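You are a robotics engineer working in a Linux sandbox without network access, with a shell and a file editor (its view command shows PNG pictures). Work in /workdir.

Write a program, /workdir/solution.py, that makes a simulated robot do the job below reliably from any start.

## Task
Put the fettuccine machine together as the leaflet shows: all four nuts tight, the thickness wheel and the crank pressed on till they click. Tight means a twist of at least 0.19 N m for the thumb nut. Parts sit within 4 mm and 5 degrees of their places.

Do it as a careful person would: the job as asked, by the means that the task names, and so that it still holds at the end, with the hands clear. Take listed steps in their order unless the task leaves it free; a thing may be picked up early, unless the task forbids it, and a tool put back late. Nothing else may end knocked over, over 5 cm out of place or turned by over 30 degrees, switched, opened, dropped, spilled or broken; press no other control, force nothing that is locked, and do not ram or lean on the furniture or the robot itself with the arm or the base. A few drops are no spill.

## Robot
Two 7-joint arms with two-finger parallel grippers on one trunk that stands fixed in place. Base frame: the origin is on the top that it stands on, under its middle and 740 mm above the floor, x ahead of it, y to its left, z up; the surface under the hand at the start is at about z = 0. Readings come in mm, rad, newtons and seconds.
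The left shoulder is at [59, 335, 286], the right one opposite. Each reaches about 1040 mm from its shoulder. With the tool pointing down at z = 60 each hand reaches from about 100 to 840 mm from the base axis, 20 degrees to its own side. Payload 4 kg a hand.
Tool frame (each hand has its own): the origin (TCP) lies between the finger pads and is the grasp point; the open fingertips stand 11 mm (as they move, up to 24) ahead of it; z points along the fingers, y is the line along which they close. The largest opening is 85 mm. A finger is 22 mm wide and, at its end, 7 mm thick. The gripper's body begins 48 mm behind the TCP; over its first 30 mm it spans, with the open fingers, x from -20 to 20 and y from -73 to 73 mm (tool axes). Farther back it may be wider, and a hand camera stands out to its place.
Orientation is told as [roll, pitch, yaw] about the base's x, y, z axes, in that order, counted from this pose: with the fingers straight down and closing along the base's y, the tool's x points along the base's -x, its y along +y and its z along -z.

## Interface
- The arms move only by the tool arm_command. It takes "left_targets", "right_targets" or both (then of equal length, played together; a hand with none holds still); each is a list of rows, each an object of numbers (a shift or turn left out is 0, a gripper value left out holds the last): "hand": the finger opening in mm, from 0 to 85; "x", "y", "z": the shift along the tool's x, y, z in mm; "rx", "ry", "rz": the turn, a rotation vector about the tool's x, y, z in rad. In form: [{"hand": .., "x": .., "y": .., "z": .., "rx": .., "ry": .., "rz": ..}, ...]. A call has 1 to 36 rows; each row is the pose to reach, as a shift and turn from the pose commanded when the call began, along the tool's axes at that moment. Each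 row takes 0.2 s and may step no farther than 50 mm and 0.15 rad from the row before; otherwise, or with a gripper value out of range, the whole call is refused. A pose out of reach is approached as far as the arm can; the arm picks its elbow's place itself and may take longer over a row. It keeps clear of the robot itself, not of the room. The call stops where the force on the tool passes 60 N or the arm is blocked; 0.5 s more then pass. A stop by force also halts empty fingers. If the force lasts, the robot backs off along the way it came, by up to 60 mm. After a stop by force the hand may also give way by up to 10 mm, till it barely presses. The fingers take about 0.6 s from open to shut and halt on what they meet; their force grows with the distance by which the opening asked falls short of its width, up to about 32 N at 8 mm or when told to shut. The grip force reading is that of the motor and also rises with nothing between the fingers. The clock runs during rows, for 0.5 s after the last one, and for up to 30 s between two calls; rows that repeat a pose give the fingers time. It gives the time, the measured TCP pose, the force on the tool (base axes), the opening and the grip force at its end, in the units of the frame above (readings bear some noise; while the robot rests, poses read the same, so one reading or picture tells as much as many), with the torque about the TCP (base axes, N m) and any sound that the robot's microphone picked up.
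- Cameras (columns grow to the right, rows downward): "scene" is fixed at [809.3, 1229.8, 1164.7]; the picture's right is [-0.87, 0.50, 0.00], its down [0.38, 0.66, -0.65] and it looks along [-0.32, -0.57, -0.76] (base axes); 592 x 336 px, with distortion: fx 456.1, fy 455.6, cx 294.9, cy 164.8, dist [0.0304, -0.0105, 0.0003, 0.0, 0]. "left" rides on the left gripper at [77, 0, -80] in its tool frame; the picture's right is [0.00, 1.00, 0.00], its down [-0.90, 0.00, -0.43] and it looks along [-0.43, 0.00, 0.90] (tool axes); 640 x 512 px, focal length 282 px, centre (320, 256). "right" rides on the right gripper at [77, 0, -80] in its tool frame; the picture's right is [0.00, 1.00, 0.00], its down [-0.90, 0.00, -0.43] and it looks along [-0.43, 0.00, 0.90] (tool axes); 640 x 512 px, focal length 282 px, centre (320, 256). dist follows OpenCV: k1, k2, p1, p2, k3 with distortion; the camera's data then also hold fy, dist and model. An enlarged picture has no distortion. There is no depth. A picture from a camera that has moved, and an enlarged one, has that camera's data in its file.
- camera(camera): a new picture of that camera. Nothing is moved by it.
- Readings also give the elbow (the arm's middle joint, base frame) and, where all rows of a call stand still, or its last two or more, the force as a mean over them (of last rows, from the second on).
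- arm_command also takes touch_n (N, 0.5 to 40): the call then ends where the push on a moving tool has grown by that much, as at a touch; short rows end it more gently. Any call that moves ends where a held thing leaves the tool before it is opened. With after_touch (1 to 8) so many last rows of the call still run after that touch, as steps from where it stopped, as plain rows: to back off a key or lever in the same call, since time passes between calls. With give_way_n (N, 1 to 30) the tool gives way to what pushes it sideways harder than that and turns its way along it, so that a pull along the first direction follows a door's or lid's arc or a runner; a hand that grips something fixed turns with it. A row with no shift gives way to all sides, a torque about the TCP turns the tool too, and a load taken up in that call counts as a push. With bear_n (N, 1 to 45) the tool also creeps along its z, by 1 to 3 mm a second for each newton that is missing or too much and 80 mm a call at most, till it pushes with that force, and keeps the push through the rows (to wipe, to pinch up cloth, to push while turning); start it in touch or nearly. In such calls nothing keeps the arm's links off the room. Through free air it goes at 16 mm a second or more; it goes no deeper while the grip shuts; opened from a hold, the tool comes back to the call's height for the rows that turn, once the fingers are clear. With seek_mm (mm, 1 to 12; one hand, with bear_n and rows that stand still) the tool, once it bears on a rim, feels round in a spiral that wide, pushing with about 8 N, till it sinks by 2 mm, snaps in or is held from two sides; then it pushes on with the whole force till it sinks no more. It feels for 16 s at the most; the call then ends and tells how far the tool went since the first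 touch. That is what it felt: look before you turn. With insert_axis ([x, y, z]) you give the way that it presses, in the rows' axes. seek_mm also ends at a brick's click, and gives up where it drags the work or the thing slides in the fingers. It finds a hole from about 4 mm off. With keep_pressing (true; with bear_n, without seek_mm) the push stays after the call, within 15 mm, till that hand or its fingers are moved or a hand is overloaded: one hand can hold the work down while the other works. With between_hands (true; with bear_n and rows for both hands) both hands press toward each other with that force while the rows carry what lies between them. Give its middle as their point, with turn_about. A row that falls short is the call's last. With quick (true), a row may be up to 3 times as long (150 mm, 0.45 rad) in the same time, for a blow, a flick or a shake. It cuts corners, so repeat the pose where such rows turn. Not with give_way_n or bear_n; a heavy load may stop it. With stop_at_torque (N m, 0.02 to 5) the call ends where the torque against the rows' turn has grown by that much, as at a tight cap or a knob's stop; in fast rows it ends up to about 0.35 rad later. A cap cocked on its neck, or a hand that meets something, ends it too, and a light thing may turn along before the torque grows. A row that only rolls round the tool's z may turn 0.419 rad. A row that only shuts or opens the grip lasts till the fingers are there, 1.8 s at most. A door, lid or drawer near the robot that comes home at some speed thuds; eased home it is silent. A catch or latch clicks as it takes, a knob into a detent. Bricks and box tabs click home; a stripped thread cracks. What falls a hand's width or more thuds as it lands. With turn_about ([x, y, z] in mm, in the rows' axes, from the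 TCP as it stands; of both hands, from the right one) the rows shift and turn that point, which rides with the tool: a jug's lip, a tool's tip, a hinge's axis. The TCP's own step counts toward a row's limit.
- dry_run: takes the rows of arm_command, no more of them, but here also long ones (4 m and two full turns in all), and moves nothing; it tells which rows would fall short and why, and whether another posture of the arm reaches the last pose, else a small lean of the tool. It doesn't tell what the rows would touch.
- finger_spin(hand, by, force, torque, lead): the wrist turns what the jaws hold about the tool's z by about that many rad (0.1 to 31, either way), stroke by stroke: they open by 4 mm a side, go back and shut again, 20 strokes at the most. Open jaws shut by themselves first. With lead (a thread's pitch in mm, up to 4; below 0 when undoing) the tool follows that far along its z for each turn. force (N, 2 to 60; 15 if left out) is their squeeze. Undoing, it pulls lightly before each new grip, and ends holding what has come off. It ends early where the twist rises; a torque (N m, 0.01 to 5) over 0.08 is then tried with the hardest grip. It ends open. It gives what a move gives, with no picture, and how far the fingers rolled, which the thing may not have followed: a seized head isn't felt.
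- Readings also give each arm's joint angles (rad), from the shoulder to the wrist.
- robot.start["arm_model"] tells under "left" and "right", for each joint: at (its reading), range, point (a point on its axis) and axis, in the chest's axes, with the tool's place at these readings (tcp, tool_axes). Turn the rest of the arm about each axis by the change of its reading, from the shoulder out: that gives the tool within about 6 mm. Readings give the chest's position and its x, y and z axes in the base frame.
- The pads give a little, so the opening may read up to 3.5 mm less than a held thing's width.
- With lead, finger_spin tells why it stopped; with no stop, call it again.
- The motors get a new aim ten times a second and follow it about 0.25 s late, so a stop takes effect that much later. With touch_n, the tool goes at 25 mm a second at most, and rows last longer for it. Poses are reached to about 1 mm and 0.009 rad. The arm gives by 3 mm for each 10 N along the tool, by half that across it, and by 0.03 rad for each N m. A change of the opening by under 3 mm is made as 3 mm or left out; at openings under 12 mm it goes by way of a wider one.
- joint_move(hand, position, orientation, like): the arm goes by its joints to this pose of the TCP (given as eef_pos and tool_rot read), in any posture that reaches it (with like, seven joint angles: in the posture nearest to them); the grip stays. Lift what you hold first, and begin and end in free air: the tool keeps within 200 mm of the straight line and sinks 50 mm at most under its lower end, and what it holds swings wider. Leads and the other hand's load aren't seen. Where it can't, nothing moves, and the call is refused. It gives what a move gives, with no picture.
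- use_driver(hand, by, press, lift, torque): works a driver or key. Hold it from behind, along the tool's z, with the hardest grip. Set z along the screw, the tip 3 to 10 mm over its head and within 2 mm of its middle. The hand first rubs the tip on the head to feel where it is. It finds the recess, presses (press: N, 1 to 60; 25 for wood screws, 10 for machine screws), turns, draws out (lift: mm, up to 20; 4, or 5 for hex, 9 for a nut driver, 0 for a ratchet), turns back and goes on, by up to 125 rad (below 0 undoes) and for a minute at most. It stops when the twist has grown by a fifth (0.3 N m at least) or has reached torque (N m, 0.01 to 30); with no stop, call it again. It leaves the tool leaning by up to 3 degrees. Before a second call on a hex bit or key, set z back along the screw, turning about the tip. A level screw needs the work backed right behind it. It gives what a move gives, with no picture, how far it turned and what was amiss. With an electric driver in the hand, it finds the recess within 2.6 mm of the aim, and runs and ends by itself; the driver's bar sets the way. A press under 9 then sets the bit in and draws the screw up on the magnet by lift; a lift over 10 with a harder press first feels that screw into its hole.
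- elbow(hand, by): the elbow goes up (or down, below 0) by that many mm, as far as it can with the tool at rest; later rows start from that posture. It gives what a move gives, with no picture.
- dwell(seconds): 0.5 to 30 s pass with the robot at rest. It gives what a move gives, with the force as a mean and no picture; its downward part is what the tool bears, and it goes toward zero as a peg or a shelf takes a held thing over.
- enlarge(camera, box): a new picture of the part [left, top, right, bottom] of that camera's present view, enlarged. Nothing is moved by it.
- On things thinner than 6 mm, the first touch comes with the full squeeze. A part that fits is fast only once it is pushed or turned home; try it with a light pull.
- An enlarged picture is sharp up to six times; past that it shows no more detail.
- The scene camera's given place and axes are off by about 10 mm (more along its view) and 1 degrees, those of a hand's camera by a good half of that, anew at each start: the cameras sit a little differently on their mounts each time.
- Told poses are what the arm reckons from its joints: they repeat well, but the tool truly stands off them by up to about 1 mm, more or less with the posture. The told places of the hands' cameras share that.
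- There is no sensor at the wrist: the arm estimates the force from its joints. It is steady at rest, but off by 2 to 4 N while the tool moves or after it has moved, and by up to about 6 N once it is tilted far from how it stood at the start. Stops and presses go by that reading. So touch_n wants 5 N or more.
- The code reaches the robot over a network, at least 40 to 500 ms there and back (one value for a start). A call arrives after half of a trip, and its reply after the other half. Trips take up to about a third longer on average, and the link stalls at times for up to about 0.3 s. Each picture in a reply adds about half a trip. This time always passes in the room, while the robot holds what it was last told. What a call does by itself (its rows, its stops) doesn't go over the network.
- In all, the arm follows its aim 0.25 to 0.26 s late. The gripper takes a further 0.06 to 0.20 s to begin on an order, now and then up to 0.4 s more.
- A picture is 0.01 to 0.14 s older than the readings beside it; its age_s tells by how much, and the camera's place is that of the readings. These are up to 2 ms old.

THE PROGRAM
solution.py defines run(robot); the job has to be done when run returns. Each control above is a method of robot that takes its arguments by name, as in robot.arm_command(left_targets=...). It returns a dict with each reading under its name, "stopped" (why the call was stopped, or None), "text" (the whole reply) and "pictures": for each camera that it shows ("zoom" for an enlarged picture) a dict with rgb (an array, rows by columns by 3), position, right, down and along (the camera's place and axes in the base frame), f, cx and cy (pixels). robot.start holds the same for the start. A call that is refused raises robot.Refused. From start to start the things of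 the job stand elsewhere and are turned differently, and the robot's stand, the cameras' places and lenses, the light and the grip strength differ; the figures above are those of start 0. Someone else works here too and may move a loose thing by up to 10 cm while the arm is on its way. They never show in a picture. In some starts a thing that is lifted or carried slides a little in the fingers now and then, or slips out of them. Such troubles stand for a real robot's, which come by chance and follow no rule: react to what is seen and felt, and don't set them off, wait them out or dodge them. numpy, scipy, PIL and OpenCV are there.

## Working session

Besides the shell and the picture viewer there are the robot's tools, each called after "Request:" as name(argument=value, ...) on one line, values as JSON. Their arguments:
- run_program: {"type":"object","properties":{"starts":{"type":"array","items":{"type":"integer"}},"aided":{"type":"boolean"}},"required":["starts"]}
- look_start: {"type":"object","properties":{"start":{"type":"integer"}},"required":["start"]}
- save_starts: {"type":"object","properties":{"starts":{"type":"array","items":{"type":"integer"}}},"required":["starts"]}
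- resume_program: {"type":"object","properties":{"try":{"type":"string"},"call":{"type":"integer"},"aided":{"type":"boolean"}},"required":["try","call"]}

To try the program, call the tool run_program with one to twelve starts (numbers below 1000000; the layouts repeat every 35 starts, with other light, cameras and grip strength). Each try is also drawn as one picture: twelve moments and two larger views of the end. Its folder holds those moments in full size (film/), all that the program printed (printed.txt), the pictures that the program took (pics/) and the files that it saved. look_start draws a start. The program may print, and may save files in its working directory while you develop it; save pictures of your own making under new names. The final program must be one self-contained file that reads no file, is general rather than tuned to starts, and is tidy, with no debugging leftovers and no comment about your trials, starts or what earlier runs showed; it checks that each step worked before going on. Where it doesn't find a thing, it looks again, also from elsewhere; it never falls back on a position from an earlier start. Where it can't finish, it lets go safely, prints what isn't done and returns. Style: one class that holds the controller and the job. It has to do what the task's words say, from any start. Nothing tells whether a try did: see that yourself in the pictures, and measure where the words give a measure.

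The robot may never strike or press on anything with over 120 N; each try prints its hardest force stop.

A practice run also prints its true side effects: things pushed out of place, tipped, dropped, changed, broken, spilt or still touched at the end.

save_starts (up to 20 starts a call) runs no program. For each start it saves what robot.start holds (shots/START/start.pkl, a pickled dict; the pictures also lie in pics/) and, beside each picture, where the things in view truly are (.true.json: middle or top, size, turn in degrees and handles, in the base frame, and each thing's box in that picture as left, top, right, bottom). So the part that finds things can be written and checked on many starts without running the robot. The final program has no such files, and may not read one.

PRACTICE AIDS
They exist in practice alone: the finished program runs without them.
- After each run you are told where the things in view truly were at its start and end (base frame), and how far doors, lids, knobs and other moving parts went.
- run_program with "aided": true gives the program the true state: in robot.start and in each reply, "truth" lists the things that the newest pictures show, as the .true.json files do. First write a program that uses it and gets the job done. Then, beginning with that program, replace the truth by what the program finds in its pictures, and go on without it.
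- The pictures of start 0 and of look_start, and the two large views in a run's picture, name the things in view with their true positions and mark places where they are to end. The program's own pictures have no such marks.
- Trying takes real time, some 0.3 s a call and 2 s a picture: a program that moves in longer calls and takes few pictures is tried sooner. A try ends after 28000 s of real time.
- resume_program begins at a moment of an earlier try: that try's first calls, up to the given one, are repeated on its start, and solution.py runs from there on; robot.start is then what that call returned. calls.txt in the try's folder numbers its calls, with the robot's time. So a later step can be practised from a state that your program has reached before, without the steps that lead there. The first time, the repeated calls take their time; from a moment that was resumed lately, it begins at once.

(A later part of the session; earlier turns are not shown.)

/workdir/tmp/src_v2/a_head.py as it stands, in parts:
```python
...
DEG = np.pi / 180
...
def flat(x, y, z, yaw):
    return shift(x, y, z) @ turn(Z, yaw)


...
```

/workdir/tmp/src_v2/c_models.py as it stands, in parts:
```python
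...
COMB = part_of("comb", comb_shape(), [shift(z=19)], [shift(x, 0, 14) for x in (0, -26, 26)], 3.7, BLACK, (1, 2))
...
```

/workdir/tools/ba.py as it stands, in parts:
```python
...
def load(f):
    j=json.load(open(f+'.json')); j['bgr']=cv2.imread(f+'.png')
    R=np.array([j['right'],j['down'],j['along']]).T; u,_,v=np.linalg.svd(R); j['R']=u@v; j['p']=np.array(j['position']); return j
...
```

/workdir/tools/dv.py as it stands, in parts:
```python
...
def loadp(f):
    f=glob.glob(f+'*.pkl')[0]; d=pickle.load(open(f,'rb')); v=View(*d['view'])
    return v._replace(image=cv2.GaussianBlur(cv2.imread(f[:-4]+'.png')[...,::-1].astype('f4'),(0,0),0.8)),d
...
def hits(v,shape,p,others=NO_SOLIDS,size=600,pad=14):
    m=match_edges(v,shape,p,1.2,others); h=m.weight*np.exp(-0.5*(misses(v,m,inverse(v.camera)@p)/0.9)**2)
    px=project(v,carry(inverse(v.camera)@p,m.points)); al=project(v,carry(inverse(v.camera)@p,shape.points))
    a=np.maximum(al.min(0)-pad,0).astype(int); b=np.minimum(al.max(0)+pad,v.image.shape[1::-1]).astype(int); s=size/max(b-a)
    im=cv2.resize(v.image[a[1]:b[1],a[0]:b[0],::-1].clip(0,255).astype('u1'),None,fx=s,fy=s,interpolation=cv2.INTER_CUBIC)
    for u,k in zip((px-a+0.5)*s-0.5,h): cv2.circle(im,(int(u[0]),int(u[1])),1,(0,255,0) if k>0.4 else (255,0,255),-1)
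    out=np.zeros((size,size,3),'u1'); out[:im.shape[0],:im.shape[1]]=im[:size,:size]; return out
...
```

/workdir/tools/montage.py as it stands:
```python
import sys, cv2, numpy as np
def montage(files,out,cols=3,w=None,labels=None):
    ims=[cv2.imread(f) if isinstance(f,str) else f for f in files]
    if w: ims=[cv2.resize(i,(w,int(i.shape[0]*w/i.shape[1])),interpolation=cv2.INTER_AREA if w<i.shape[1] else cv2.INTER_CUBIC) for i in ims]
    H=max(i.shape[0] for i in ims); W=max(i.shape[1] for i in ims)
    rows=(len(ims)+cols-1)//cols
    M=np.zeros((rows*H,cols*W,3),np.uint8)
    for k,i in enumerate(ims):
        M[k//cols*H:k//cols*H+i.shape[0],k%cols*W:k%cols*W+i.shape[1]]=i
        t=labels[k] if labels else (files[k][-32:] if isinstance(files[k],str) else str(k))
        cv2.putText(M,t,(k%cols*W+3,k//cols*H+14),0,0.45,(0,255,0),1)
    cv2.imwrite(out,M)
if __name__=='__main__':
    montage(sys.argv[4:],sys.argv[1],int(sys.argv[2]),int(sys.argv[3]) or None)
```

Request:
run_program(starts=[0,1], aided=true)

```text
start 0: the program ran to its end; ended at 750 s after 434 calls; force stops 6, the hardest at 78 N; side effects: none; picture: runs/024_start0/film.png
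truly, at the start (base frame, mm): pasta machine frame middle [342.0, 351.0, 75.0], turned 159.0 degrees; long grooved roller middle [377.0, 39.0, 24.0], turned 174.0 degrees; short grooved roller middle [471.0, 24.0, 24.0], turned 173.0 degrees; smooth roller middle [424.0, 26.0, 24.0], turned 173.0 degrees; smooth roller middle [330.0, 29.0, 24.0], turned 173.0 degrees; scraper comb middle [290.0, 31.0, 32.0], turned 88.0 degrees; feed chute middle [229.0, 33.0, 51.0], turned 88.0 degrees; flour dish middle [293.0, 703.0, 13.0], turned 99.0 degrees; bearing bar middle [307.0, 545.0, 11.0], turned 90.0 degrees; bearing bar middle [307.0, 600.0, 11.0], turned 90.0 degrees; thumb nut middle [430.0, 545.0, 13.0], turned 90.0 degrees; thumb nut middle [430.0, 600.0, 13.0], turned 90.0 degrees; thumb nut middle [482.0, 545.0, 13.0], turned 90.0 degrees; thumb nut middle [482.0, 600.0, 13.0], turned 90.0 degrees; thickness wheel middle [457.0, 767.0, 14.0], turned 90.0 degrees; hand crank middle [448.0, 690.0, 14.0], turned 180.0 degrees
truly, at the end (base frame, mm): pasta machine frame middle [335.0, 338.0, 75.0], turned 93.0 degrees; long grooved roller middle [374.0, 372.0, 102.0], turned -177.0 degrees; short grooved roller middle [349.0, 359.0, 102.0], turned -177.0 degrees; smooth roller middle [320.0, 358.0, 102.0], turned -178.0 degrees; smooth roller middle [293.0, 356.0, 102.0], turned -177.0 degrees; scraper comb middle [396.0, 362.0, 110.0], turned 93.0 degrees; feed chute middle [229.0, 33.0, 51.0], turned 88.0 degrees; flour dish middle [334.0, 358.0, 21.0], turned 92.0 degrees; bearing bar middle [307.0, 545.0, 11.0], turned 90.0 degrees; bearing bar middle [307.0, 600.0, 11.0], turned 90.0 degrees; thumb nut middle [430.0, 545.0, 13.0], turned 90.0 degrees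; thumb nut middle [430.0, 600.0, 13.0], turned 90.0 degrees; thumb nut middle [482.0, 545.0, 13.0], turned 90.0 degrees; thumb nut middle [482.0, 600.0, 13.0], turned 90.0 degrees; thickness wheel middle [457.0, 767.0, 14.0], turned 90.0 degrees; hand crank middle [448.0, 690.0, 14.0], turned 180.0 degrees
nd): the force on the tool passed its limit at 73 N (the readings are from after the stop); the commanded pose is now the measured one
  v073 spot comb 0.29 [352.6 252.   18.7] [-1.4 -0.3  0.9] TRUE-EST [ 43.5 109.6  78.5] tilt 0
  v074 spot comb 0.39 [343.6 265.6  18.9] [1.6 0.  1.7] TRUE-EST [52.4 96.7 78.2] tilt 0
   [433] STOP arm_command stopped in row 7 (left hand): the force on the tool passed its limit at 60 N (the readings are from after the  [369.4 264.  149.5]
comb: stopped in row 7 (left hand): the force on the tool passed its limit at 60 N (the readings are from after the stop); the commanded pose is now the measured one
FAILED the comb could not be fitted
....................
. . . . . . . . . . . . . . . . . . . . . . . . . . . . . . . . . . . . . . . . . . . . . . . . . . . . . . . . . . . . . . . . . . . . . . . . . . . . . . . . . . . . . . . . . . . . . . . . . . . . . . . . . . . . . . . . . . . . . . . . . . . . . . . . . . . . . . . . . . . . . . . . . . . . . . . . . . . . . . . . . . . . . . . . . . . . . . . . . . . . . . . . . . . . . . . . . . . . . . . . . . . . . . . . . . . . . . . . . . . . . . . . . . . . . . . . . . . . . . . . . . . . . . . . . . . . . . . . . . . . . . . . . . . . . . . . . . . . . . . . . . . . . . . . . . . . . . . . . . . . . . . . . . . . . . . . . . . . . . . . . . . . . . . . . . . . . . . . . . . . . . . . . . . . . . . . . . . . . . . . . . . . . . . . . . . . . . . . . . . . . . . . . . . . . . . . . . . . .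 . . . . . . . . . . . . . . . . . . . . . . . . . . . . . . . . . . . . . . . . . . . . . . . . . . . . . . . . . . . . . . . . . . . . . . . . . . . . . . . . . . . . . . . . . . . . . . . . . . . . . . . . . . . . . . . . . . . . . . . . . . . . . . . . . . . . . . . . . . . . . . . . . . . . . . . . . . . . . . . . . . . . . . . . . . . . . . . . . . . . . . . . . . . . . . . . . . . . . . . . . . . . . . . . . . . . . . . . . . . . . . . . . . . . . . . . . . . . . . . . . . . . . . . . . . . . . . . . . . . . . . . . . . . . . . . . . . . . . . . . . . . . . . . . . . . . . . . . . . . . . . . . . . . . . . . . . . . . . . . . . . . . . . . . . . . . . . . . . . . . . . . . . . . . . . . . . . . . . . . . . . . . . . . . . . . . . . . . . . . . . . . . . . . . . . . . . . . . . . . . . . . . . . . . . . . . . . . . . . . . . . . . . . . . . . . . . . . . . . . . . . . . . . . . . . . . . . . . . . . . . . . . . . . . . . . . . . . . . . . . . . . . . . . . . . . . . . . . . . . . . . .

start 1: the program ran to its end; ended at 512 s after 204 calls; force stops 4, the hardest at 85 N; side effects: none; picture: runs/024_start1/film.png
truly, at the start (base frame, mm): pasta machine frame middle [375.0, 344.0, 75.0], turned 105.0 degrees; long grooved roller middle [359.0, 17.0, 24.0], turned 169.0 degrees; short grooved roller middle [451.0, -5.0, 24.0], turned 168.0 degrees; smooth roller middle [404.0, 1.0, 24.0], turned 168.0 degrees; smooth roller middle [311.0, 11.0, 24.0], turned 168.0 degrees; scraper comb middle [271.0, 16.0, 32.0], turned 84.0 degrees; feed chute middle [211.0, 22.0, 51.0], turned 84.0 degrees; flour dish middle [290.0, 722.0, 13.0], turned 90.0 degrees; bearing bar middle [307.0, 545.0, 11.0], turned 90.0 degrees; bearing bar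 middle [307.0, 600.0, 11.0], turned 90.0 degrees; thumb nut middle [430.0, 545.0, 13.0], turned 90.0 degrees; thumb nut middle [430.0, 600.0, 13.0], turned 90.0 degrees; thumb nut middle [482.0, 545.0, 13.0], turned 90.0 degrees; thumb nut middle [482.0, 600.0, 13.0], turned 90.0 degrees; thickness wheel middle [278.0, 839.0, 10.0], turned -96.0 degrees; hand crank middle [448.0, 690.0, 14.0], turned 180.0 degrees
truly, at the end (base frame, mm): pasta machine frame middle [338.0, 373.0, 75.0], turned 90.0 degrees; long grooved roller middle [359.0, 17.0, 24.0], turned 169.0 degrees; short grooved roller middle [451.0, -5.0, 24.0], turned 168.0 degrees; smooth roller middle [404.0, 1.0, 24.0], turned 168.0 degrees; smooth roller middle [311.0, 11.0, 24.0], turned 168.0 degrees; scraper comb middle [271.0, 16.0, 32.0], turned 84.0 degrees; feed chute middle [211.0, 22.0, 51.0], turned 84.0 degrees; flour dish middle [337.0, 395.0, 21.0], turned 90.0 degrees; bearing bar middle [307.0, 545.0, 11.0], turned 90.0 degrees; bearing bar middle [307.0, 600.0, 11.0], turned 90.0 degrees; thumb nut middle [430.0, 545.0, 13.0], turned 90.0 degrees; thumb nut middle [430.0, 600.0, 13.0], turned 90.0 degrees; thumb nut middle [482.0, 545.0, 13.0], turned 90.0 degrees; thumb nut middle [482.0, 600.0, 13.0], turned 90.0 degrees; thickness wheel middle [278.0, 839.0, 10.0], turned -96.0 degrees; hand crank middle [448.0, 690.0, 14.0], turned 180.0 degrees
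0.40', '0.37']
  [182] feel left 8.4 pick [-1.5, -0.8, -1.3]
       hover [0.1 1.1 0.2 1.7 0.9 0.2] z 7.0 ['0.56', '0.59']
  [192] feel left 9.4 pick [-0.9, -1.4, 0.6]
flour dish: the fingers do not get at it
  v028 spot flour dish 0.46 [313.1 399.    4.2] [ 0.5 -0.9 -0. ] TRUE-EST [24.  -3.9  7.9] tilt 0
   [203] STOP arm_command stopped in row 9 (left hand): the force on the tool passed its limit at 68 N (the readings are from after the  [328.5 475.4 136.4]
flour dish: stopped in row 9 (left hand): the force on the tool passed its limit at 68 N (the readings are from after the stop); the commanded pose is now the measured one
FAILED the flour dish could not be fitted
....................
. . . . . . . . . . . . . . . . . . . . . . . . . . . . . . . . . . . . . . . . . . . . . . . . . . . . . . . . . . . . . . . . . . . . . . . . . . . . . . . . . . . . . . . . . . . . . . . . . . . . . . . . . . . . . . . . . . . . . . . . . . . . . . . . . . . . . . . . . . . . . . . . . . . . . . . . . . . . . . . . . . . . . . . . . . . . . . . . . . . . . . . . . . . . . . . . . . . . . . . . . . . . . . . . . . . . . . . . . . . . . . . . . . . . . . . . . . . . . . . . . . . . . . . . . . . . . . . . . . . . . . . . . . . . . . . . . . . . . . . . . . . . . . . . . . . . . . . . . . . . . . . . . . . . . . . . . . . . . . . . . . . . . . . . . . . . . . . . . . . . . . . . . . . . . . . . . . . . . . . . . . . . . . . . . . . . . . . . . . . . . . . . . . . . . . . . . . . . . . . . . . . . . . . . . . . . . . . . . . . . . . . . . . . . . . . . . . . . . . . . . . . . . . . . . . . . . . . . . . . . . . . . . . . . . . . . . . . . . . . . . . . . . . . . . . . . . . . . . . . . . . . . . . . . . . . . . . . . . . . . . . . . . . . . . . . . . . . . . . . . . . . . . . . . . . .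 . . . . . . . . . . . . . . . . . . . . . . . . . . . . . . . . . . . . . . . . . . . . . . . . . . . . . . . . . . . . . . . . . . . . . . . . . . . . . . . . . . . . . . . . . . . . . . . . . . . . . . . . . . . . . . . . . . . . . . . . . . . . . . . . . . . . . . . . . . . . . . . . . . . . . . . . . . . . . . . . . . . . . . . . . . . . . . . . . . . . . . . . . . . . . . . . . . . . . . . . . . . . . . . . . . . . . . . . . . . . . . . . . . . . . . . . . . . . . . . . . . . . . . . . . . . . . . . . . . . . . . . . . . . . . . . . . . . . . . . . . . . . . . . . . . . . . . . . . . . . . . . . . . . . . . . . . . . . . . . . . . . . . . . . . . . . . . . . . . . . . . . . . . . . .
```

```bash
cd /workdir && cut -c1-170 runs/024_start0/printed.txt | grep -v '^\. \.' | head -90; echo ------; cut -c1-170 runs/024_start1/printed.txt | grep -v '^\. \.' | head -40
```

```text
  v001 found frame [330.1 356.8] 159.7
  v007 found frame [321.2 353.6] 99.3
  v008 found frame [335.3 358. ] 92.7
== MARK 00 flour dish call 41 t 118.8
  v009 spot flour dish 0.94 [293.1 703.5   3.3] [ 0.   0.  99.4] TRUE-EST [-0.1 -0.5  0.8] tilt 0
       hover [-0.1  0.8  0.3  0.   0.   0. ] z 3.6 ['0.66', '0.90']
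  v011 hand 0.69 [ 1.4 -0.3 -1.4 -0.1 -7.7  0.1] TRUE-EST [-0.5  0.5  1.1] tilt 0
  v011 frame 0.75 n542 [ 0.5  0.7 -0.5  0.2]
  v012 hand 0.73 [ 0.3  0.   0.3  0.1  0.6 -0. ] TRUE-EST [-0.1 -0.1 -0.1] tilt 8
  v012 frame 0.73 n455 [ 0.2  0.2 -0.2 -0.1]
  [68] feel left 20.5 set_dish [0.9, -2.9, 0.4]
flour dish: something is in its way
  v013 hand 0.73 [-0.4 -0.5  1.3 -0.3  6.8  0. ] TRUE-EST [-0.6 -0.8 -1.4] tilt 7
  v013 frame 0.75 n277 [ 0.3 -0.4 -0.1  0.3]
  v014 hand 0.72 [ 0.1  0.  -0.2 -0.1 -0.1  0.1] TRUE-EST [-0.9 -0.6 -1. ] tilt 0
  v014 frame 0.76 n529 [ 0.2 -0.2  0.3 -0.2]
  v015 hand 0.58 [-0.   0.5  0.3 -0.1  0.5 -0.1] TRUE-EST [-0.5 -1.3 -1.4] tilt 1
  [82] feel left 1.9 set_dish [-0.1, 0.4, 2.9]
  v016 frame 0.65 n1236 [-0.2  0.  -0.  -0. ]
  v016 inspect flour dish 0.76 [-1.7 -0.   1.6 -0.1 -2.1 -0.4] TRUE-EST [-0.9  0.1  0.7] tilt 0
== MARK 01 smooth roller call 86 t 196.2
  v017 spot smooth roller 0.62 [331.2  28.9  23.1] [ 0.   0.  88.1] TRUE-EST [-1.2  0.1  0.9] tilt 90
       hover [ 0.4 -0.4  0.6  0.   0.   0.1] z 23.7 ['0.61', '0.59']
  v019 hand 0.79 [ 1.  -0.5  0.4 -0.   0.2 -0.2] TRUE-EST [-0.4 -0.7  0. ] tilt 90
  v019 frame 0.75 n1024 [ 0.3 -0.6  0.5  0.1]
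  v020 hand 0.58 [-0.4 -0.2  2.  -0.   2.6 -0.1] TRUE-EST [-1.3 -1.1 -2.2] tilt 89
  v020 frame 0.71 n616 [ 0.4 -0.2  0.1 -0. ]
  v021 frame 0.69 n957 [-0.2  0.3 -0.1 -0. ]
  v021 inspect smooth roller 0.71 [-0.7 -0.3 -0.3  0.   0.1 -0. ] TRUE-EST [-0.4 -0.3  0.4] tilt 90
== MARK 02 smooth roller call 115 t 249.2
  v022 spot smooth roller 0.66 [425.2  26.2  22.8] [ 0.   0.  88.3] TRUE-EST [-1.2 -0.2  1.2] tilt 90
       hover [ 0.4 -0.4  1.1  0.   0.  -0.1] z 23.9 ['0.58', '0.53']
  v024 hand 0.72 [ 0.9 -0.6  0.1 -0.   0.7 -0.1] TRUE-EST [-0.4 -0.6 -0. ] tilt 90
  v024 frame 0.73 n994 [-0.2 -0.2 -0.1  0.1]
  v025 hand 0.66 [ 0.4 -0.1  0.   0.  -0.2  0.2] TRUE-EST [-1.2 -1.6 -0.4] tilt 89
  v025 frame 0.70 n689 [0.6 0.1 0.2 0. ]
  v026 frame 0.70 n1077 [-0.3  0.  -0.3 -0. ]
  v026 inspect smooth roller 0.67 [-0.1 -0.6  0.   0.   0.4  0. ] TRUE-EST [-0.5 -0.7  0.6] tilt 90
== MARK 03 short grooved roller call 144 t 294.5
  v027 spot short grooved roller 0.68 [472.4  24.8  24. ] [ 0.   0.  88.2] TRUE-EST [-1.4 -0.8 -0. ] tilt 90
       hover [ 0.2 -0.3 -0.9  0.   0.  -0. ] z 23.2 ['0.63', '0.64']
  v029 hand 0.59 [ 0.6 -0.8  1.3 -0.   0.3  0.1] TRUE-EST [-1.2 -0.6  0.1] tilt 90
  v029 frame 0.73 n966 [-0.3 -0.2  0.   0. ]
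  v030 hand 0.61 [ 0.1 -0.1  0.   0.  -0.   0.1] TRUE-EST [-1.  -1.5 -0.4] tilt 90
  v030 frame 0.71 n520 [ 0.7  0.3  0.5 -0. ]
  v031 frame 0.72 n1052 [-0.4  0.  -0.2  0. ]
  v031 inspect short grooved roller 0.67 [-0.6  0.2  0.4  0.   0.1 -0.1] TRUE-EST [-1.4 -1.2  0.3] tilt 90
== MARK 04 long grooved roller call 173 t 341.7
  v032 spot long grooved roller 0.61 [378.5  27.7  24. ] [ 0.   0.  88.3] TRUE-EST [-1.8 -0.2 -0. ] tilt 90
       hover [ 0.1  0.5  1.   0.   0.6 -0.1] z 25.0 ['0.54', '0.72']
  v034 hand 0.54 [ 2.3  0.1 -0.4  0.   0.5  0.1] TRUE-EST [-0.5 -0.3 -0.4] tilt 90
  v034 frame 0.72 n975 [-0.5  0.1 -0.1 -0. ]
  v035 hand 0.58 [-0.4  0.1  0.3  0.   0.1 -0.1] TRUE-EST [ 0.4 -0.5 -0.1] tilt 90
  v035 frame 0.69 n446 [0.2 0.6 0.2 0. ]
  v036 frame 0.71 n851 [-0.2 -0.2 -0.1 -0.1]
  v036 inspect long grooved roller 0.70 [ 0.6  0.3  0.4 -0.   0.3 -0. ] TRUE-EST [-0.2  0.5  0.2] tilt 90
== MARK 05 comb call 202 t 389.9
  v037 spot comb 0.63 [291.2  30.4  18.8] [ 0.6  0.3 88.2] TRUE-EST [-1.3  0.6  0.3] tilt 0
       hover [ 0.1  0.5 -0.7  0.   0.   0.3] z 18.1 ['0.61', '0.67']
  v039 hand 0.83 [ 0.1 -0.1  0.4 -0.3  0.5  0.2] TRUE-EST [0.4 0.5 0.8] tilt 0
  v039 frame 0.74 n1055 [ 0.  -0.3 -0.4 -0. ]
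  v040 hand 0.86 [ 0.1  0.2  0.5  0.   0.6 -0. ] TRUE-EST [ 0.2  0.  -0.2] tilt 0
  v040 frame 0.70 n581 [ 0.1  0.3  0.  -0. ]
  v041 frame 0.69 n923 [-0.1  0.1  0.   0.1]
  v041 inspect comb 0.81 [-0.1 -0.1 10.  -0.2  0.1 -0.3] TRUE-EST [ 0.4 -0.2 11.8] tilt 0
comb: it does not sit in its place
  v042 spot comb 0.36 [363.7 228.7  19.1] [ 0.   0.  40.9] TRUE-EST [ 33.3 133.3  78. ] tilt 0
  v043 spot comb 0.23 [347.5  98.   19.1] [ 2.1  0.4 -1.7] TRUE-EST [ 49.4 264.5  78. ] tilt 0
  v044 spot comb 0.27 [385.7  98.8  17.8] [ 3.7 -0.1 -1.8] TRUE-EST [ 11.3 264.   79.3] tilt 0
  v045 spot comb 0.61 [428.4 349.7  19.7] [ 1.6  2.6 93. ] TRUE-EST [-32.   12.1  77.4] tilt 0
       hover [-0.1  0.2 -0.5  0.  -0.  -0.1] z 19.2 ['0.58', '0.39']
  [261] feel left 43.3 pick [-0.6, 0.4, 0.4]
       hover [ 0.1 -0.2  0.1 -0.   0.   0.2] z 19.3 ['0.61', '0.15']
comb: it is no longer where it was
  v048 spot comb 0.27 [359.7 325.9  18. ] [ 0.1 -1.4 91.4] TRUE-EST [36.5 36.3 79.1] tilt 0
  v049 spot comb 0.23 [423.7 329.4  19.7] [  0.    0.  100.6] TRUE-EST [-27.7  32.6  77.4] tilt 0
  v050 spot comb 0.23 [349.2  98.1  18.6] [ 2.5 -0.1 -1.9] TRUE-EST [ 46.8 264.4  78.5] tilt 0
  v051 spot comb 0.29 [386.   99.   17.9] [ 4.  -0.9 -2. ] TRUE-EST [ 10.2 263.9  79.3] tilt 0
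  v052 spot comb 0.38 [410.1 326.   19.8] [ 0.2  1.4 92.6] TRUE-EST [-14.3  35.8  77.3] tilt 0
   [298] STOP arm_command stopped in row 7 (left hand): the force on the tool passed its limit at 66 N (the readings are from after the  [414.9 327.2 145.5]
comb: stopped in row 7 (left hand): the force on the tool passed its limit at 66 N (the readings are from after the stop); the commanded pose is now the measured one
  v053 spot comb 0.30 [354.5 243.2  19. ] [0.  0.  8.7] TRUE-EST [ 41.5 118.8  78.1] tilt 0
  v054 spot comb 0.21 [358.1 320.4  19. ] [-0.7 -0.3 90.6] TRUE-EST [38.  41.5 78.1] tilt 0
  v055 spot comb 0.45 [363.4 228.6  19.2] [ 0.   0.  41.1] TRUE-EST [ 32.6 133.4  77.9] tilt 0
   [318] STOP arm_command stopped in row 7 (left hand): the force on the tool passed its limit at 70 N (the readings are from after the  [364.7 227.7 149. ]
comb: stopped in row 7 (left hand): the force on the tool passed its limit at 70 N (the readings are from after the stop); the commanded pose is now the measured one
  v056 spot comb 0.25 [338.5 216.8  19.1] [0.  0.  4.2] TRUE-EST [ 57.5 145.2  78. ] tilt 0
  v057 spot comb 0.00 [326.9 255.2  19. ] [ 0.   0.  15.3] TRUE-EST [ 69.1 106.8  78.1] tilt 0
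  v058 spot comb 0.24 [424.4 328.3  18. ] [  0.    0.  101.4] TRUE-EST [-28.4  33.7  79.1] tilt 0
  v059 spot comb 0.37 [363.9 228.8  19. ] [ 0.   0.  40.9] TRUE-EST [ 32.1 133.2  78.1] tilt 0
------
  v001 found frame [368.5 364.7] 105.6
  v007 found frame [337.7 394.5] 90.3
== MARK 00 flour dish call 32 t 101.3
  v008 spot flour dish 0.92 [290.2 722.4   3.9] [ 0.   0.  90.1] TRUE-EST [-0.2 -0.4  0.3] tilt 0
       hover [0.  0.1 0.2 0.  0.  0. ] z 4.0 ['0.92', '0.77']
  v010 hand 0.69 [-1.1  0.4 -1.  -0.4  0.   0.1] TRUE-EST [-0.2  0.2  0.2] tilt 0
  v010 frame 0.66 n498 [-0.3  0.5  0.   0.1]
  v011 hand 0.69 [ 0.2  0.1 -0.2  0.  -0.1  0.1] TRUE-EST [ 0.7 -0.   0.8] tilt 0
  v011 frame 0.61 n558 [-0.2 -0.1 -0.1 -0.2]
  v012 hand 0.48 [-1.4 -0.1  0.2  0.   0.3  0.2] TRUE-EST [-0.2  1.1  0.1] tilt 0
  v013 frame 0.66 n1298 [ 0.2 -0.1  0.   0.1]
  v013 inspect flour dish 0.74 [-1.6 -2.5  4.2 -0.1 -0.4 -0.8] TRUE-EST [0.6 0.8 0.2] tilt 0
flour dish: it does not sit in its place
  v014 spot flour dish 0.56 [338.  388.3   3.1] [-0.   1.1 -0.1] TRUE-EST [-0.2  6.7  9.1] tilt 0
   [75] STOP arm_command stopped in row 9 (left hand): the force on the tool passed its limit at 82 N (the readings are from after the  [359.5 456.7 144.2]
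flour dish: stopped in row 9 (left hand): the force on the tool passed its limit at 82 N (the readings are from after the stop); the commanded pose is now the measured on
  v015 spot flour dish 0.53 [337.9 391.2   6.5] [ 0.   0.  89.7] TRUE-EST [0.1 3.8 5.7] tilt 0
       hover [ 1.2  0.6  0.6  2.2  0.  -0.2] z 7.1 ['0.47', '0.39']
  [90] feel left 7.9 pick [-2.5, -2.6, 0.3]
       hover [-0.1  0.7  0.9  1.3  0.5  0.6] z 8.0 ['0.54', '0.71']
  [100] feel left 8.1 pick [-2.2, -1.1, 1.5]
       hover [ 0.1  0.2 -1.6  0.9 -0.4 -0.4] z 6.4 ['0.56', '0.50']
  [110] feel left 7.9 pick [-1.0, -1.8, 1.9]
flour dish: the fingers do not get at it
  v019 spot flour dish 0.47 [342.4 388.8   3.6] [ 0.8  0.9 -0.1] TRUE-EST [-5.5  6.3  8.6] tilt 0
   [121] STOP arm_command stopped in row 9 (left hand): the force on the tool passed its limit at 69 N (the readings are from after the  [363.  455.9 143.8]
flour dish: stopped in row 9 (left hand): the force on the tool passed its limit at 69 N (the readings are from after the stop); the commanded pose is now the measured on
  v020 spot flour dish 0.55 [337.8 390.8   5.7] [ 0.   0.  89.8] TRUE-EST [-0.8  4.2  6.4] tilt 0
       hover [1.  0.6 0.7 2.6 0.3 0.1] z 6.4 ['0.45', '0.41']
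  [136] feel left 9.2 pick [-1.3, -1.5, 2.1]
       hover [0.4 0.6 1.  0.4 1.6 0.2] z 7.4 ['0.55', '0.58']
  [146] feel left 7.7 pick [-0.7, -0.7, -0.4]
       hover [ 0.3  0.3 -1.2  0.8 -1.9 -0.3] z 6.3 ['0.58', '0.48']
  [156] feel left 8.5 pick [-1.9, 0.2, 1.5]
flour dish: the fingers do not get at it
  v024 spot flour dish 0.52 [345.3 389.    3.3] [ 0.7  1.  -0.1] TRUE-EST [-8.5  6.1  8.8] tilt 0
   [167] STOP arm_command stopped in row 9 (left hand): the force on the tool passed its limit at 85 N (the readings are from after the  [366.2 456.6 144.1]
flour dish: stopped in row 9 (left hand): the force on the tool passed its limit at 85 N (the readings are from after the stop); the commanded pose is now the measured on
  v025 spot flour dish 0.52 [337.3 390.8   6.1] [ 0.   0.  89.9] TRUE-EST [-0.3  4.2  6.1] tilt 0
       hover [ 1.3  0.1  0.6  2.1  0.3 -0. ] z 6.7 ['0.40', '0.37']
```

```bash
cd /workdir && ls runs/024_start0 | head -20; ls shots/0 shots/0/pics; python3 -c "
import pickle,json
d=pickle.load(open('runs/024_start0/v041_inspect.pkl','rb'))
for t in d['truth']:
    if 'comb' in t['name'] or 'frame' in t['name']: print(t)
"; python3 tools/montage.py tmp/m.png 2 640 runs/024_start0/v040_aim.png runs/024_start0/v041_inspect.png
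```

```text
calls.txt
film
film.png
pics
printed.txt
solution.py
state_00.pkl
state_01.pkl
state_02.pkl
state_03.pkl
state_04.pkl
state_05.pkl
v001_find_frame.pkl
v001_find_frame.png
v002_calibrate.pkl
v002_calibrate.png
v003_calibrate.pkl
v003_calibrate.png
v004_calibrate.pkl
v004_calibrate.png
shots/0:
pics
start.pkl

shots/0/pics:
000_left.json
000_left.png
000_left.true.json
000_right.json
000_right.png
000_right.true.json
000_scene.json
000_scene.png
000_scene.true.json
{'name': 'pasta machine frame', 'centre': [336.0, 338.0, 75.0], 'size': [238.0, 190.0, 150.0], 'yaw': 93.0, 'tilt': 0, 'foot_top_z': [0.0, 150.0]}
{'name': 'scraper comb', 'centre': [397.0, 362.0, 110.0], 'size': [188.0, 8.0, 26.0], 'yaw': 93.0, 'tilt': 0, 'foot_top_z': [97.0, 123.0]}
```

View /workdir/runs/024_start0/film.png

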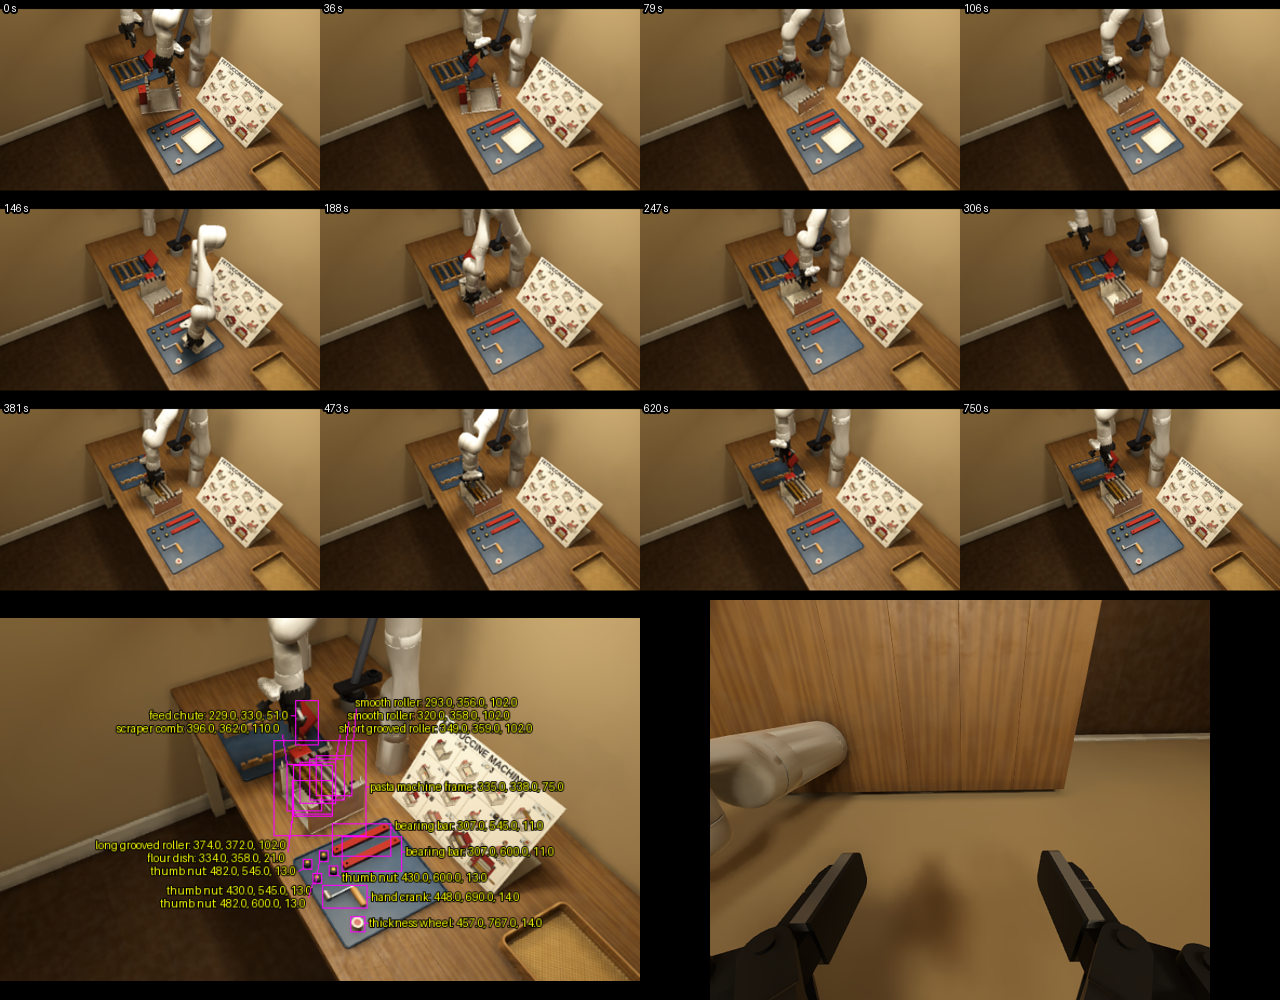

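```bash
cd /workdir && ls runs/010_start0 runs/007_start0 | head -70 | tr '\n' ' '; python3 tools/montage.py tmp/m.png 2 640 runs/024_start0/v002_calibrate.png runs/024_start0/v004_calibrate.png runs/024_start0/v040_aim.png runs/024_start0/v041_inspect.png
```

```text
runs/007_start0: calls.txt f0.json f0.png f1.json f1.png f2.json f2.png f3.json f3.png f4.json f4.png f5.json f5.png film film.png g0.json g0.png g1.json g1.png g2.json g2.png g3.json g3.png p00.json p00.png p01.json p01.png p02.json p02.png p03.json p03.png pics printed.txt solution.py  runs/010_start0: calls.txt film film.png fing25.json fing25.png grip0.json grip0.png grip1.json grip1.png grip2.json grip2.png grip3.json grip3.png h00.json h00.png h01.json h01.png h02.json h02.png h03.json h03.png h04.json h04.png h05.json h05.png h06.json h06.png h07.json h07.png h08.json h08.png h09.json h09.png 
```

View /workdir/tmp/m.png

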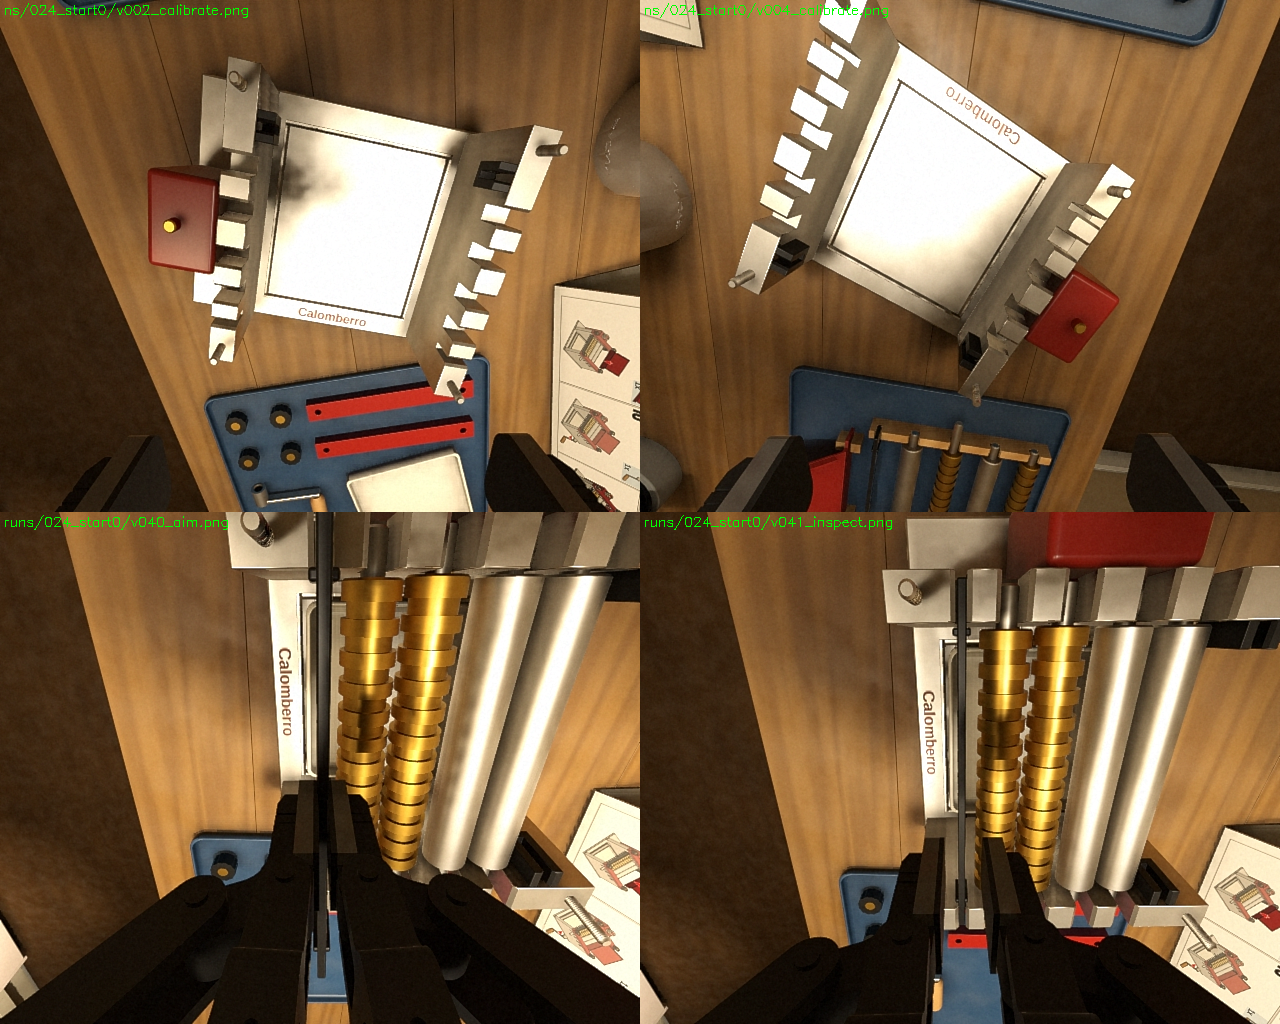

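```bash
cd /workdir && python3 tools/montage.py tmp/m.png 5 256 runs/010_start0/h*.png; cat tools/dv.py
```

```text
# dev helpers on top of src/*
import sys, json, glob, os
sys.path.insert(0,'/workdir/tools')
from montage import montage
G=globals()
for f in sorted(glob.glob('/workdir/src/[a-f]_*.py')):
    exec(compile(open(f).read(),f,'exec'),G)
np.set_printoptions(suppress=True,precision=3,linewidth=170)
def loadv(f,mount=np.zeros(6)):
    j=json.load(open(f+'.json')); rgb=cv2.imread(f+'.png')[...,::-1]
    T=np.eye(4); T[:3,:3]=Rotation.from_matrix(np.array([j['right'],j['down'],j['along']]).T).as_matrix(); T[:3,3]=j['position']
    return View(cv2.GaussianBlur(rgb.astype('f4'),(0,0),0.8),j['f'],np.array([j['cx'],j['cy']])-0.5,T@nudge(mount),None,NO_SOLIDS)
def draw(view,items,scale=2,others=NO_SOLIDS,crop=False):
    im=cv2.resize(view.image[...,::-1].clip(0,255).astype('u1'),None,fx=scale,fy=scale,interpolation=cv2.INTER_CUBIC); allp=[]
    for shape,pose in items:
        _,px,_=visible_edges(view,shape,pose,others); allp.append(px)
        for u in (px+0.5)*scale-0.5: cv2.circle(im,(int(u[0]*16),int(u[1]*16)),14,(0,255,0),-1,cv2.LINE_AA,4)
    if crop and sum(map(len,allp)):
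        p=np.concatenate(allp)*scale; a=np.maximum(p.min(0)-25,0).astype(int); b=(p.max(0)+25).astype(int); im=im[a[1]:b[1],a[0]:b[0]].copy()
    return im
def lastruns(n=1): 
    return sorted(glob.glob('/workdir/runs/*'),key=lambda s:(int(os.path.basename(s).split('_')[0]),int(s.split('start')[1].split('_')[0])))[-n:]
def fit_dims(views,build,dims,free,pose0,mount0,mount_slack=(3,3,3,.01,.01,.01),pose_slack=(5,5,1e-3,1e-6,1e-6,.03),reaches=(6,4,3,2,1.5,1.2,1.2),vslack=(.4,.4,.4,.001,.001,.001),others=NO_SOLIDS,dslack=2.):
    """joint fit of model dimensions, object pose, camera mount and small per-view errors"""
    global samples_on, fused
    so,fu=samples_on,fused
    dims=dict(dims); nv=len(views); nd=len(free)
    slack=np.r_[[dslack]*nd,pose_slack,mount_slack,np.tile(vslack,nv)]
    p=np.zeros(len(slack)); d0=np.array([dims[k] for k in free],float)
    cams=lambda p:[v.camera@nudge(mount0+p[nd+6:nd+12]+p[nd+12+6*k:nd+18+6*k]) for k,v in enumerate(views)]
    pose=lambda p:pose0@nudge(p[nd:nd+6])
    D=lambda p:dims|dict(zip(free,d0+p[:nd]))
    for reach in reaches:
        log=[]; keeps=[]
        def rec(l,gap=2.5): r=so(l,gap); log.append(r); return r
        def frec(*s):
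            a=join(*s); G['samples_on']=so; b=fu(*s); G['samples_on']=rec
            S={tuple(x) for x in np.c_[b.points,b.tangents]}; keeps.append(np.array([tuple(x) in S for x in np.c_[a.points,a.tangents]],bool)); return b
        G['samples_on'],G['fused']=rec,frec
        sh=build(D(p)); eyes=[carry(inverse(pose(p)),c[:3,3]) for c in cams(p)]
        base=[outline(sh,e)[0] for e in eyes]
        dP=[]
        for i in range(nd):
            it=iter(log); ki=iter(keeps)
            def frep(*s): a=join(*s); k=next(ki); return a._replace(points=a.points[k],tangents=a.tangents[k])
            G['samples_on'],G['fused']=(lambda l,gap=2.5:next(it)),frep
            q=p.copy(); q[i]+=0.01; s2=build(D(q)); dP.append([(outline(s2,e)[0]-b)/0.01 for e,b in zip(eyes,base)])
        G['samples_on'],G['fused']=so,fu
        M=[match_edges(v._replace(camera=c),sh,pose(p),reach,others) for v,c in zip(views,cams(p))]
        from scipy.spatial import cKDTree
        idx=[cKDTree(b).query(m.points)[1] if len(m.points) else np.zeros(0,int) for b,m in zip(base,M)]
        dPk=[np.array([dP[i][k][idx[k]] for i in range(nd)]).reshape(nd,-1,3) for k in range(nv)]
        pb=p.copy()
        def res(q): return np.concatenate([misses(v,m._replace(points=m.points+np.tensordot(q[:nd]-pb[:nd],dPk[k],1)),inverse(c)@pose(q)) for k,(v,m,c) in enumerate(zip(views,M,cams(q)))])
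        w0=np.concatenate([m.weight for m in M])
        for _ in range(3):
            r=res(p); J=np.stack([(res(p+d)-r)*100 for d in np.diag(slack/100)],1)
            W=J.T*(0.2*w0/(1+(r/(0.5*reach))**2)**2); H=W@J+np.eye(len(p))
            p=p-slack*np.linalg.solve(H,W@r+p/slack)
    sd=slack*np.sqrt(np.diag(np.linalg.inv(H)))
    print('median miss',np.median(abs(res(p))[w0>0.5]).round(2),'n',len(w0))
    print(', '.join('%s=%.2f(%.2f)'%(k,d0[i]+p[i],sd[i]) for i,k in enumerate(free)))
    print('pose',pose(p)[:3,3],step_of(pose(p))[3:]/DEG,'mount',(mount0+p[nd+6:nd+12])*[1,1,1,1/DEG,1/DEG,1/DEG],'sd',sd[nd+6:nd+12]*[1,1,1,1/DEG,1/DEG,1/DEG])
    print('view errs rms',np.sqrt((p[nd+12:].reshape(-1,6)**2).mean(0))*[1,1,1,1/DEG,1/DEG,1/DEG])
    return D(p),pose(p),mount0+p[nd+6:nd+12],[v._replace(camera=c) for v,c in zip(views,cams(p))]
import pickle
def loadp(f):
    f=glob.glob(f+'*.pkl')[0]; d=pickle.load(open(f,'rb')); v=View(*d['view'])
    return v._replace(image=cv2.GaussianBlur(cv2.imread(f[:-4]+'.png')[...,::-1].astype('f4'),(0,0),0.8)),d
def plan(v,x0,x1,y0,y1,z,s=3):
    X_,Y_=np.meshgrid(np.arange(x0,x1,1/s),np.arange(y0,y1,1/s))
    px=project(v,carry(inverse(v.camera),np.c_[X_.ravel(),Y_.ravel(),np.full(X_.size,z)])).reshape(*X_.shape,2)
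    return sample(v.image,px)[...,::-1].clip(0,255).astype('u1').copy()
def hits(v,shape,p,others=NO_SOLIDS,size=600,pad=14):
    m=match_edges(v,shape,p,1.2,others); h=m.weight*np.exp(-0.5*(misses(v,m,inverse(v.camera)@p)/0.9)**2)
    px=project(v,carry(inverse(v.camera)@p,m.points)); al=project(v,carry(inverse(v.camera)@p,shape.points))
    a=np.maximum(al.min(0)-pad,0).astype(int); b=np.minimum(al.max(0)+pad,v.image.shape[1::-1]).astype(int); s=size/max(b-a)
    im=cv2.resize(v.image[a[1]:b[1],a[0]:b[0],::-1].clip(0,255).astype('u1'),None,fx=s,fy=s,interpolation=cv2.INTER_CUBIC)
    for u,k in zip((px-a+0.5)*s-0.5,h): cv2.circle(im,(int(u[0]),int(u[1])),1,(0,255,0) if k>0.4 else (255,0,255),-1)
    out=np.zeros((size,size,3),'u1'); out[:im.shape[0],:im.shape[1]]=im[:size,:size]; return out
def grid(ims,cols,f='/workdir/tmp/m.png'):
    ims=list(ims)+[ims[0]*0]*(-len(ims)%cols); cv2.imwrite(f,np.concatenate([np.concatenate(ims[i:i+cols],1) for i in range(0,len(ims),cols)]))
```

View /workdir/tmp/m.png

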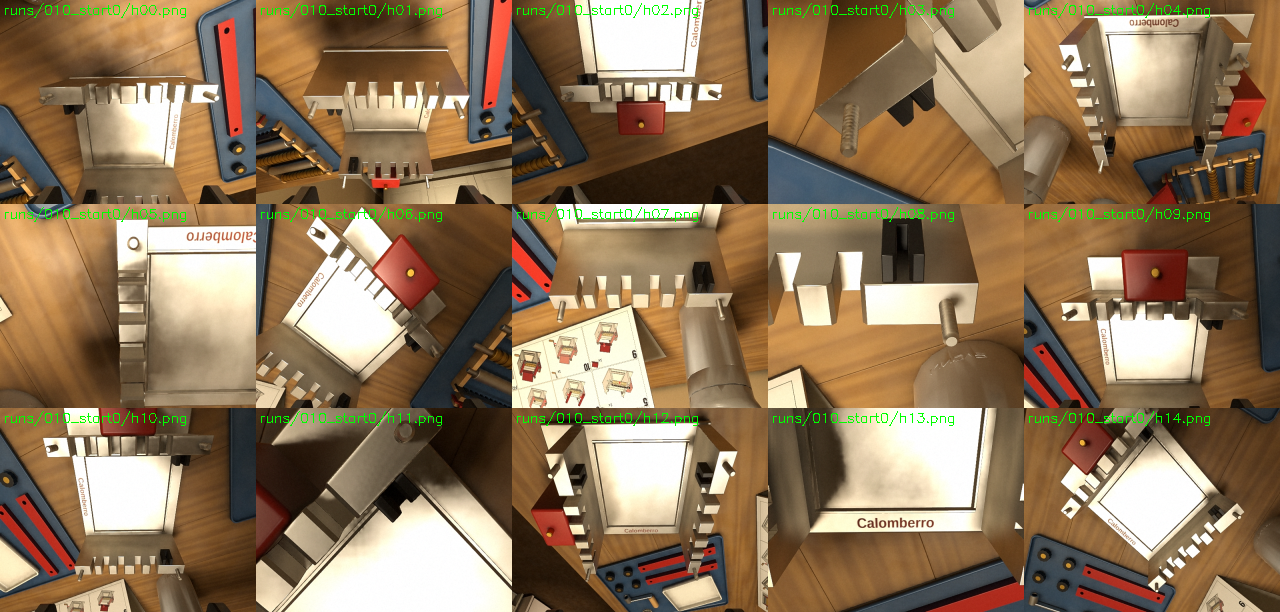

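```bash
cd /workdir && cat > tmp/t.py <<'E'
exec(open('/workdir/tools/dv.py').read())
v,d=loadp('runs/024_start0/v037')
t=[t for t in d['truth'] if 'comb' in t['name']][0]
p=flat(291.2,30.4,18.8,88.2*DEG)
a=hits(v,COMB.shape,p,size=900); b=hits(v,COMB.shape._replace(points=COMB.shape.points[::60],tangents=COMB.shape.tangents[::60]),p,size=900)
cv2.imwrite('tmp/m.png',np.concatenate([a[:260],b[:260]]))
E
python3 tmp/t.py; ls runs/008_start0 | grep png | tr '\n' ' '
```

```text
b0.png b1.png c0.png c1.png c2.png d0.png d1.png film.png n0.png r0.png r1.png r2.png r3.png r4.png r5.png r6.png r7.png r8.png w0.png 
```

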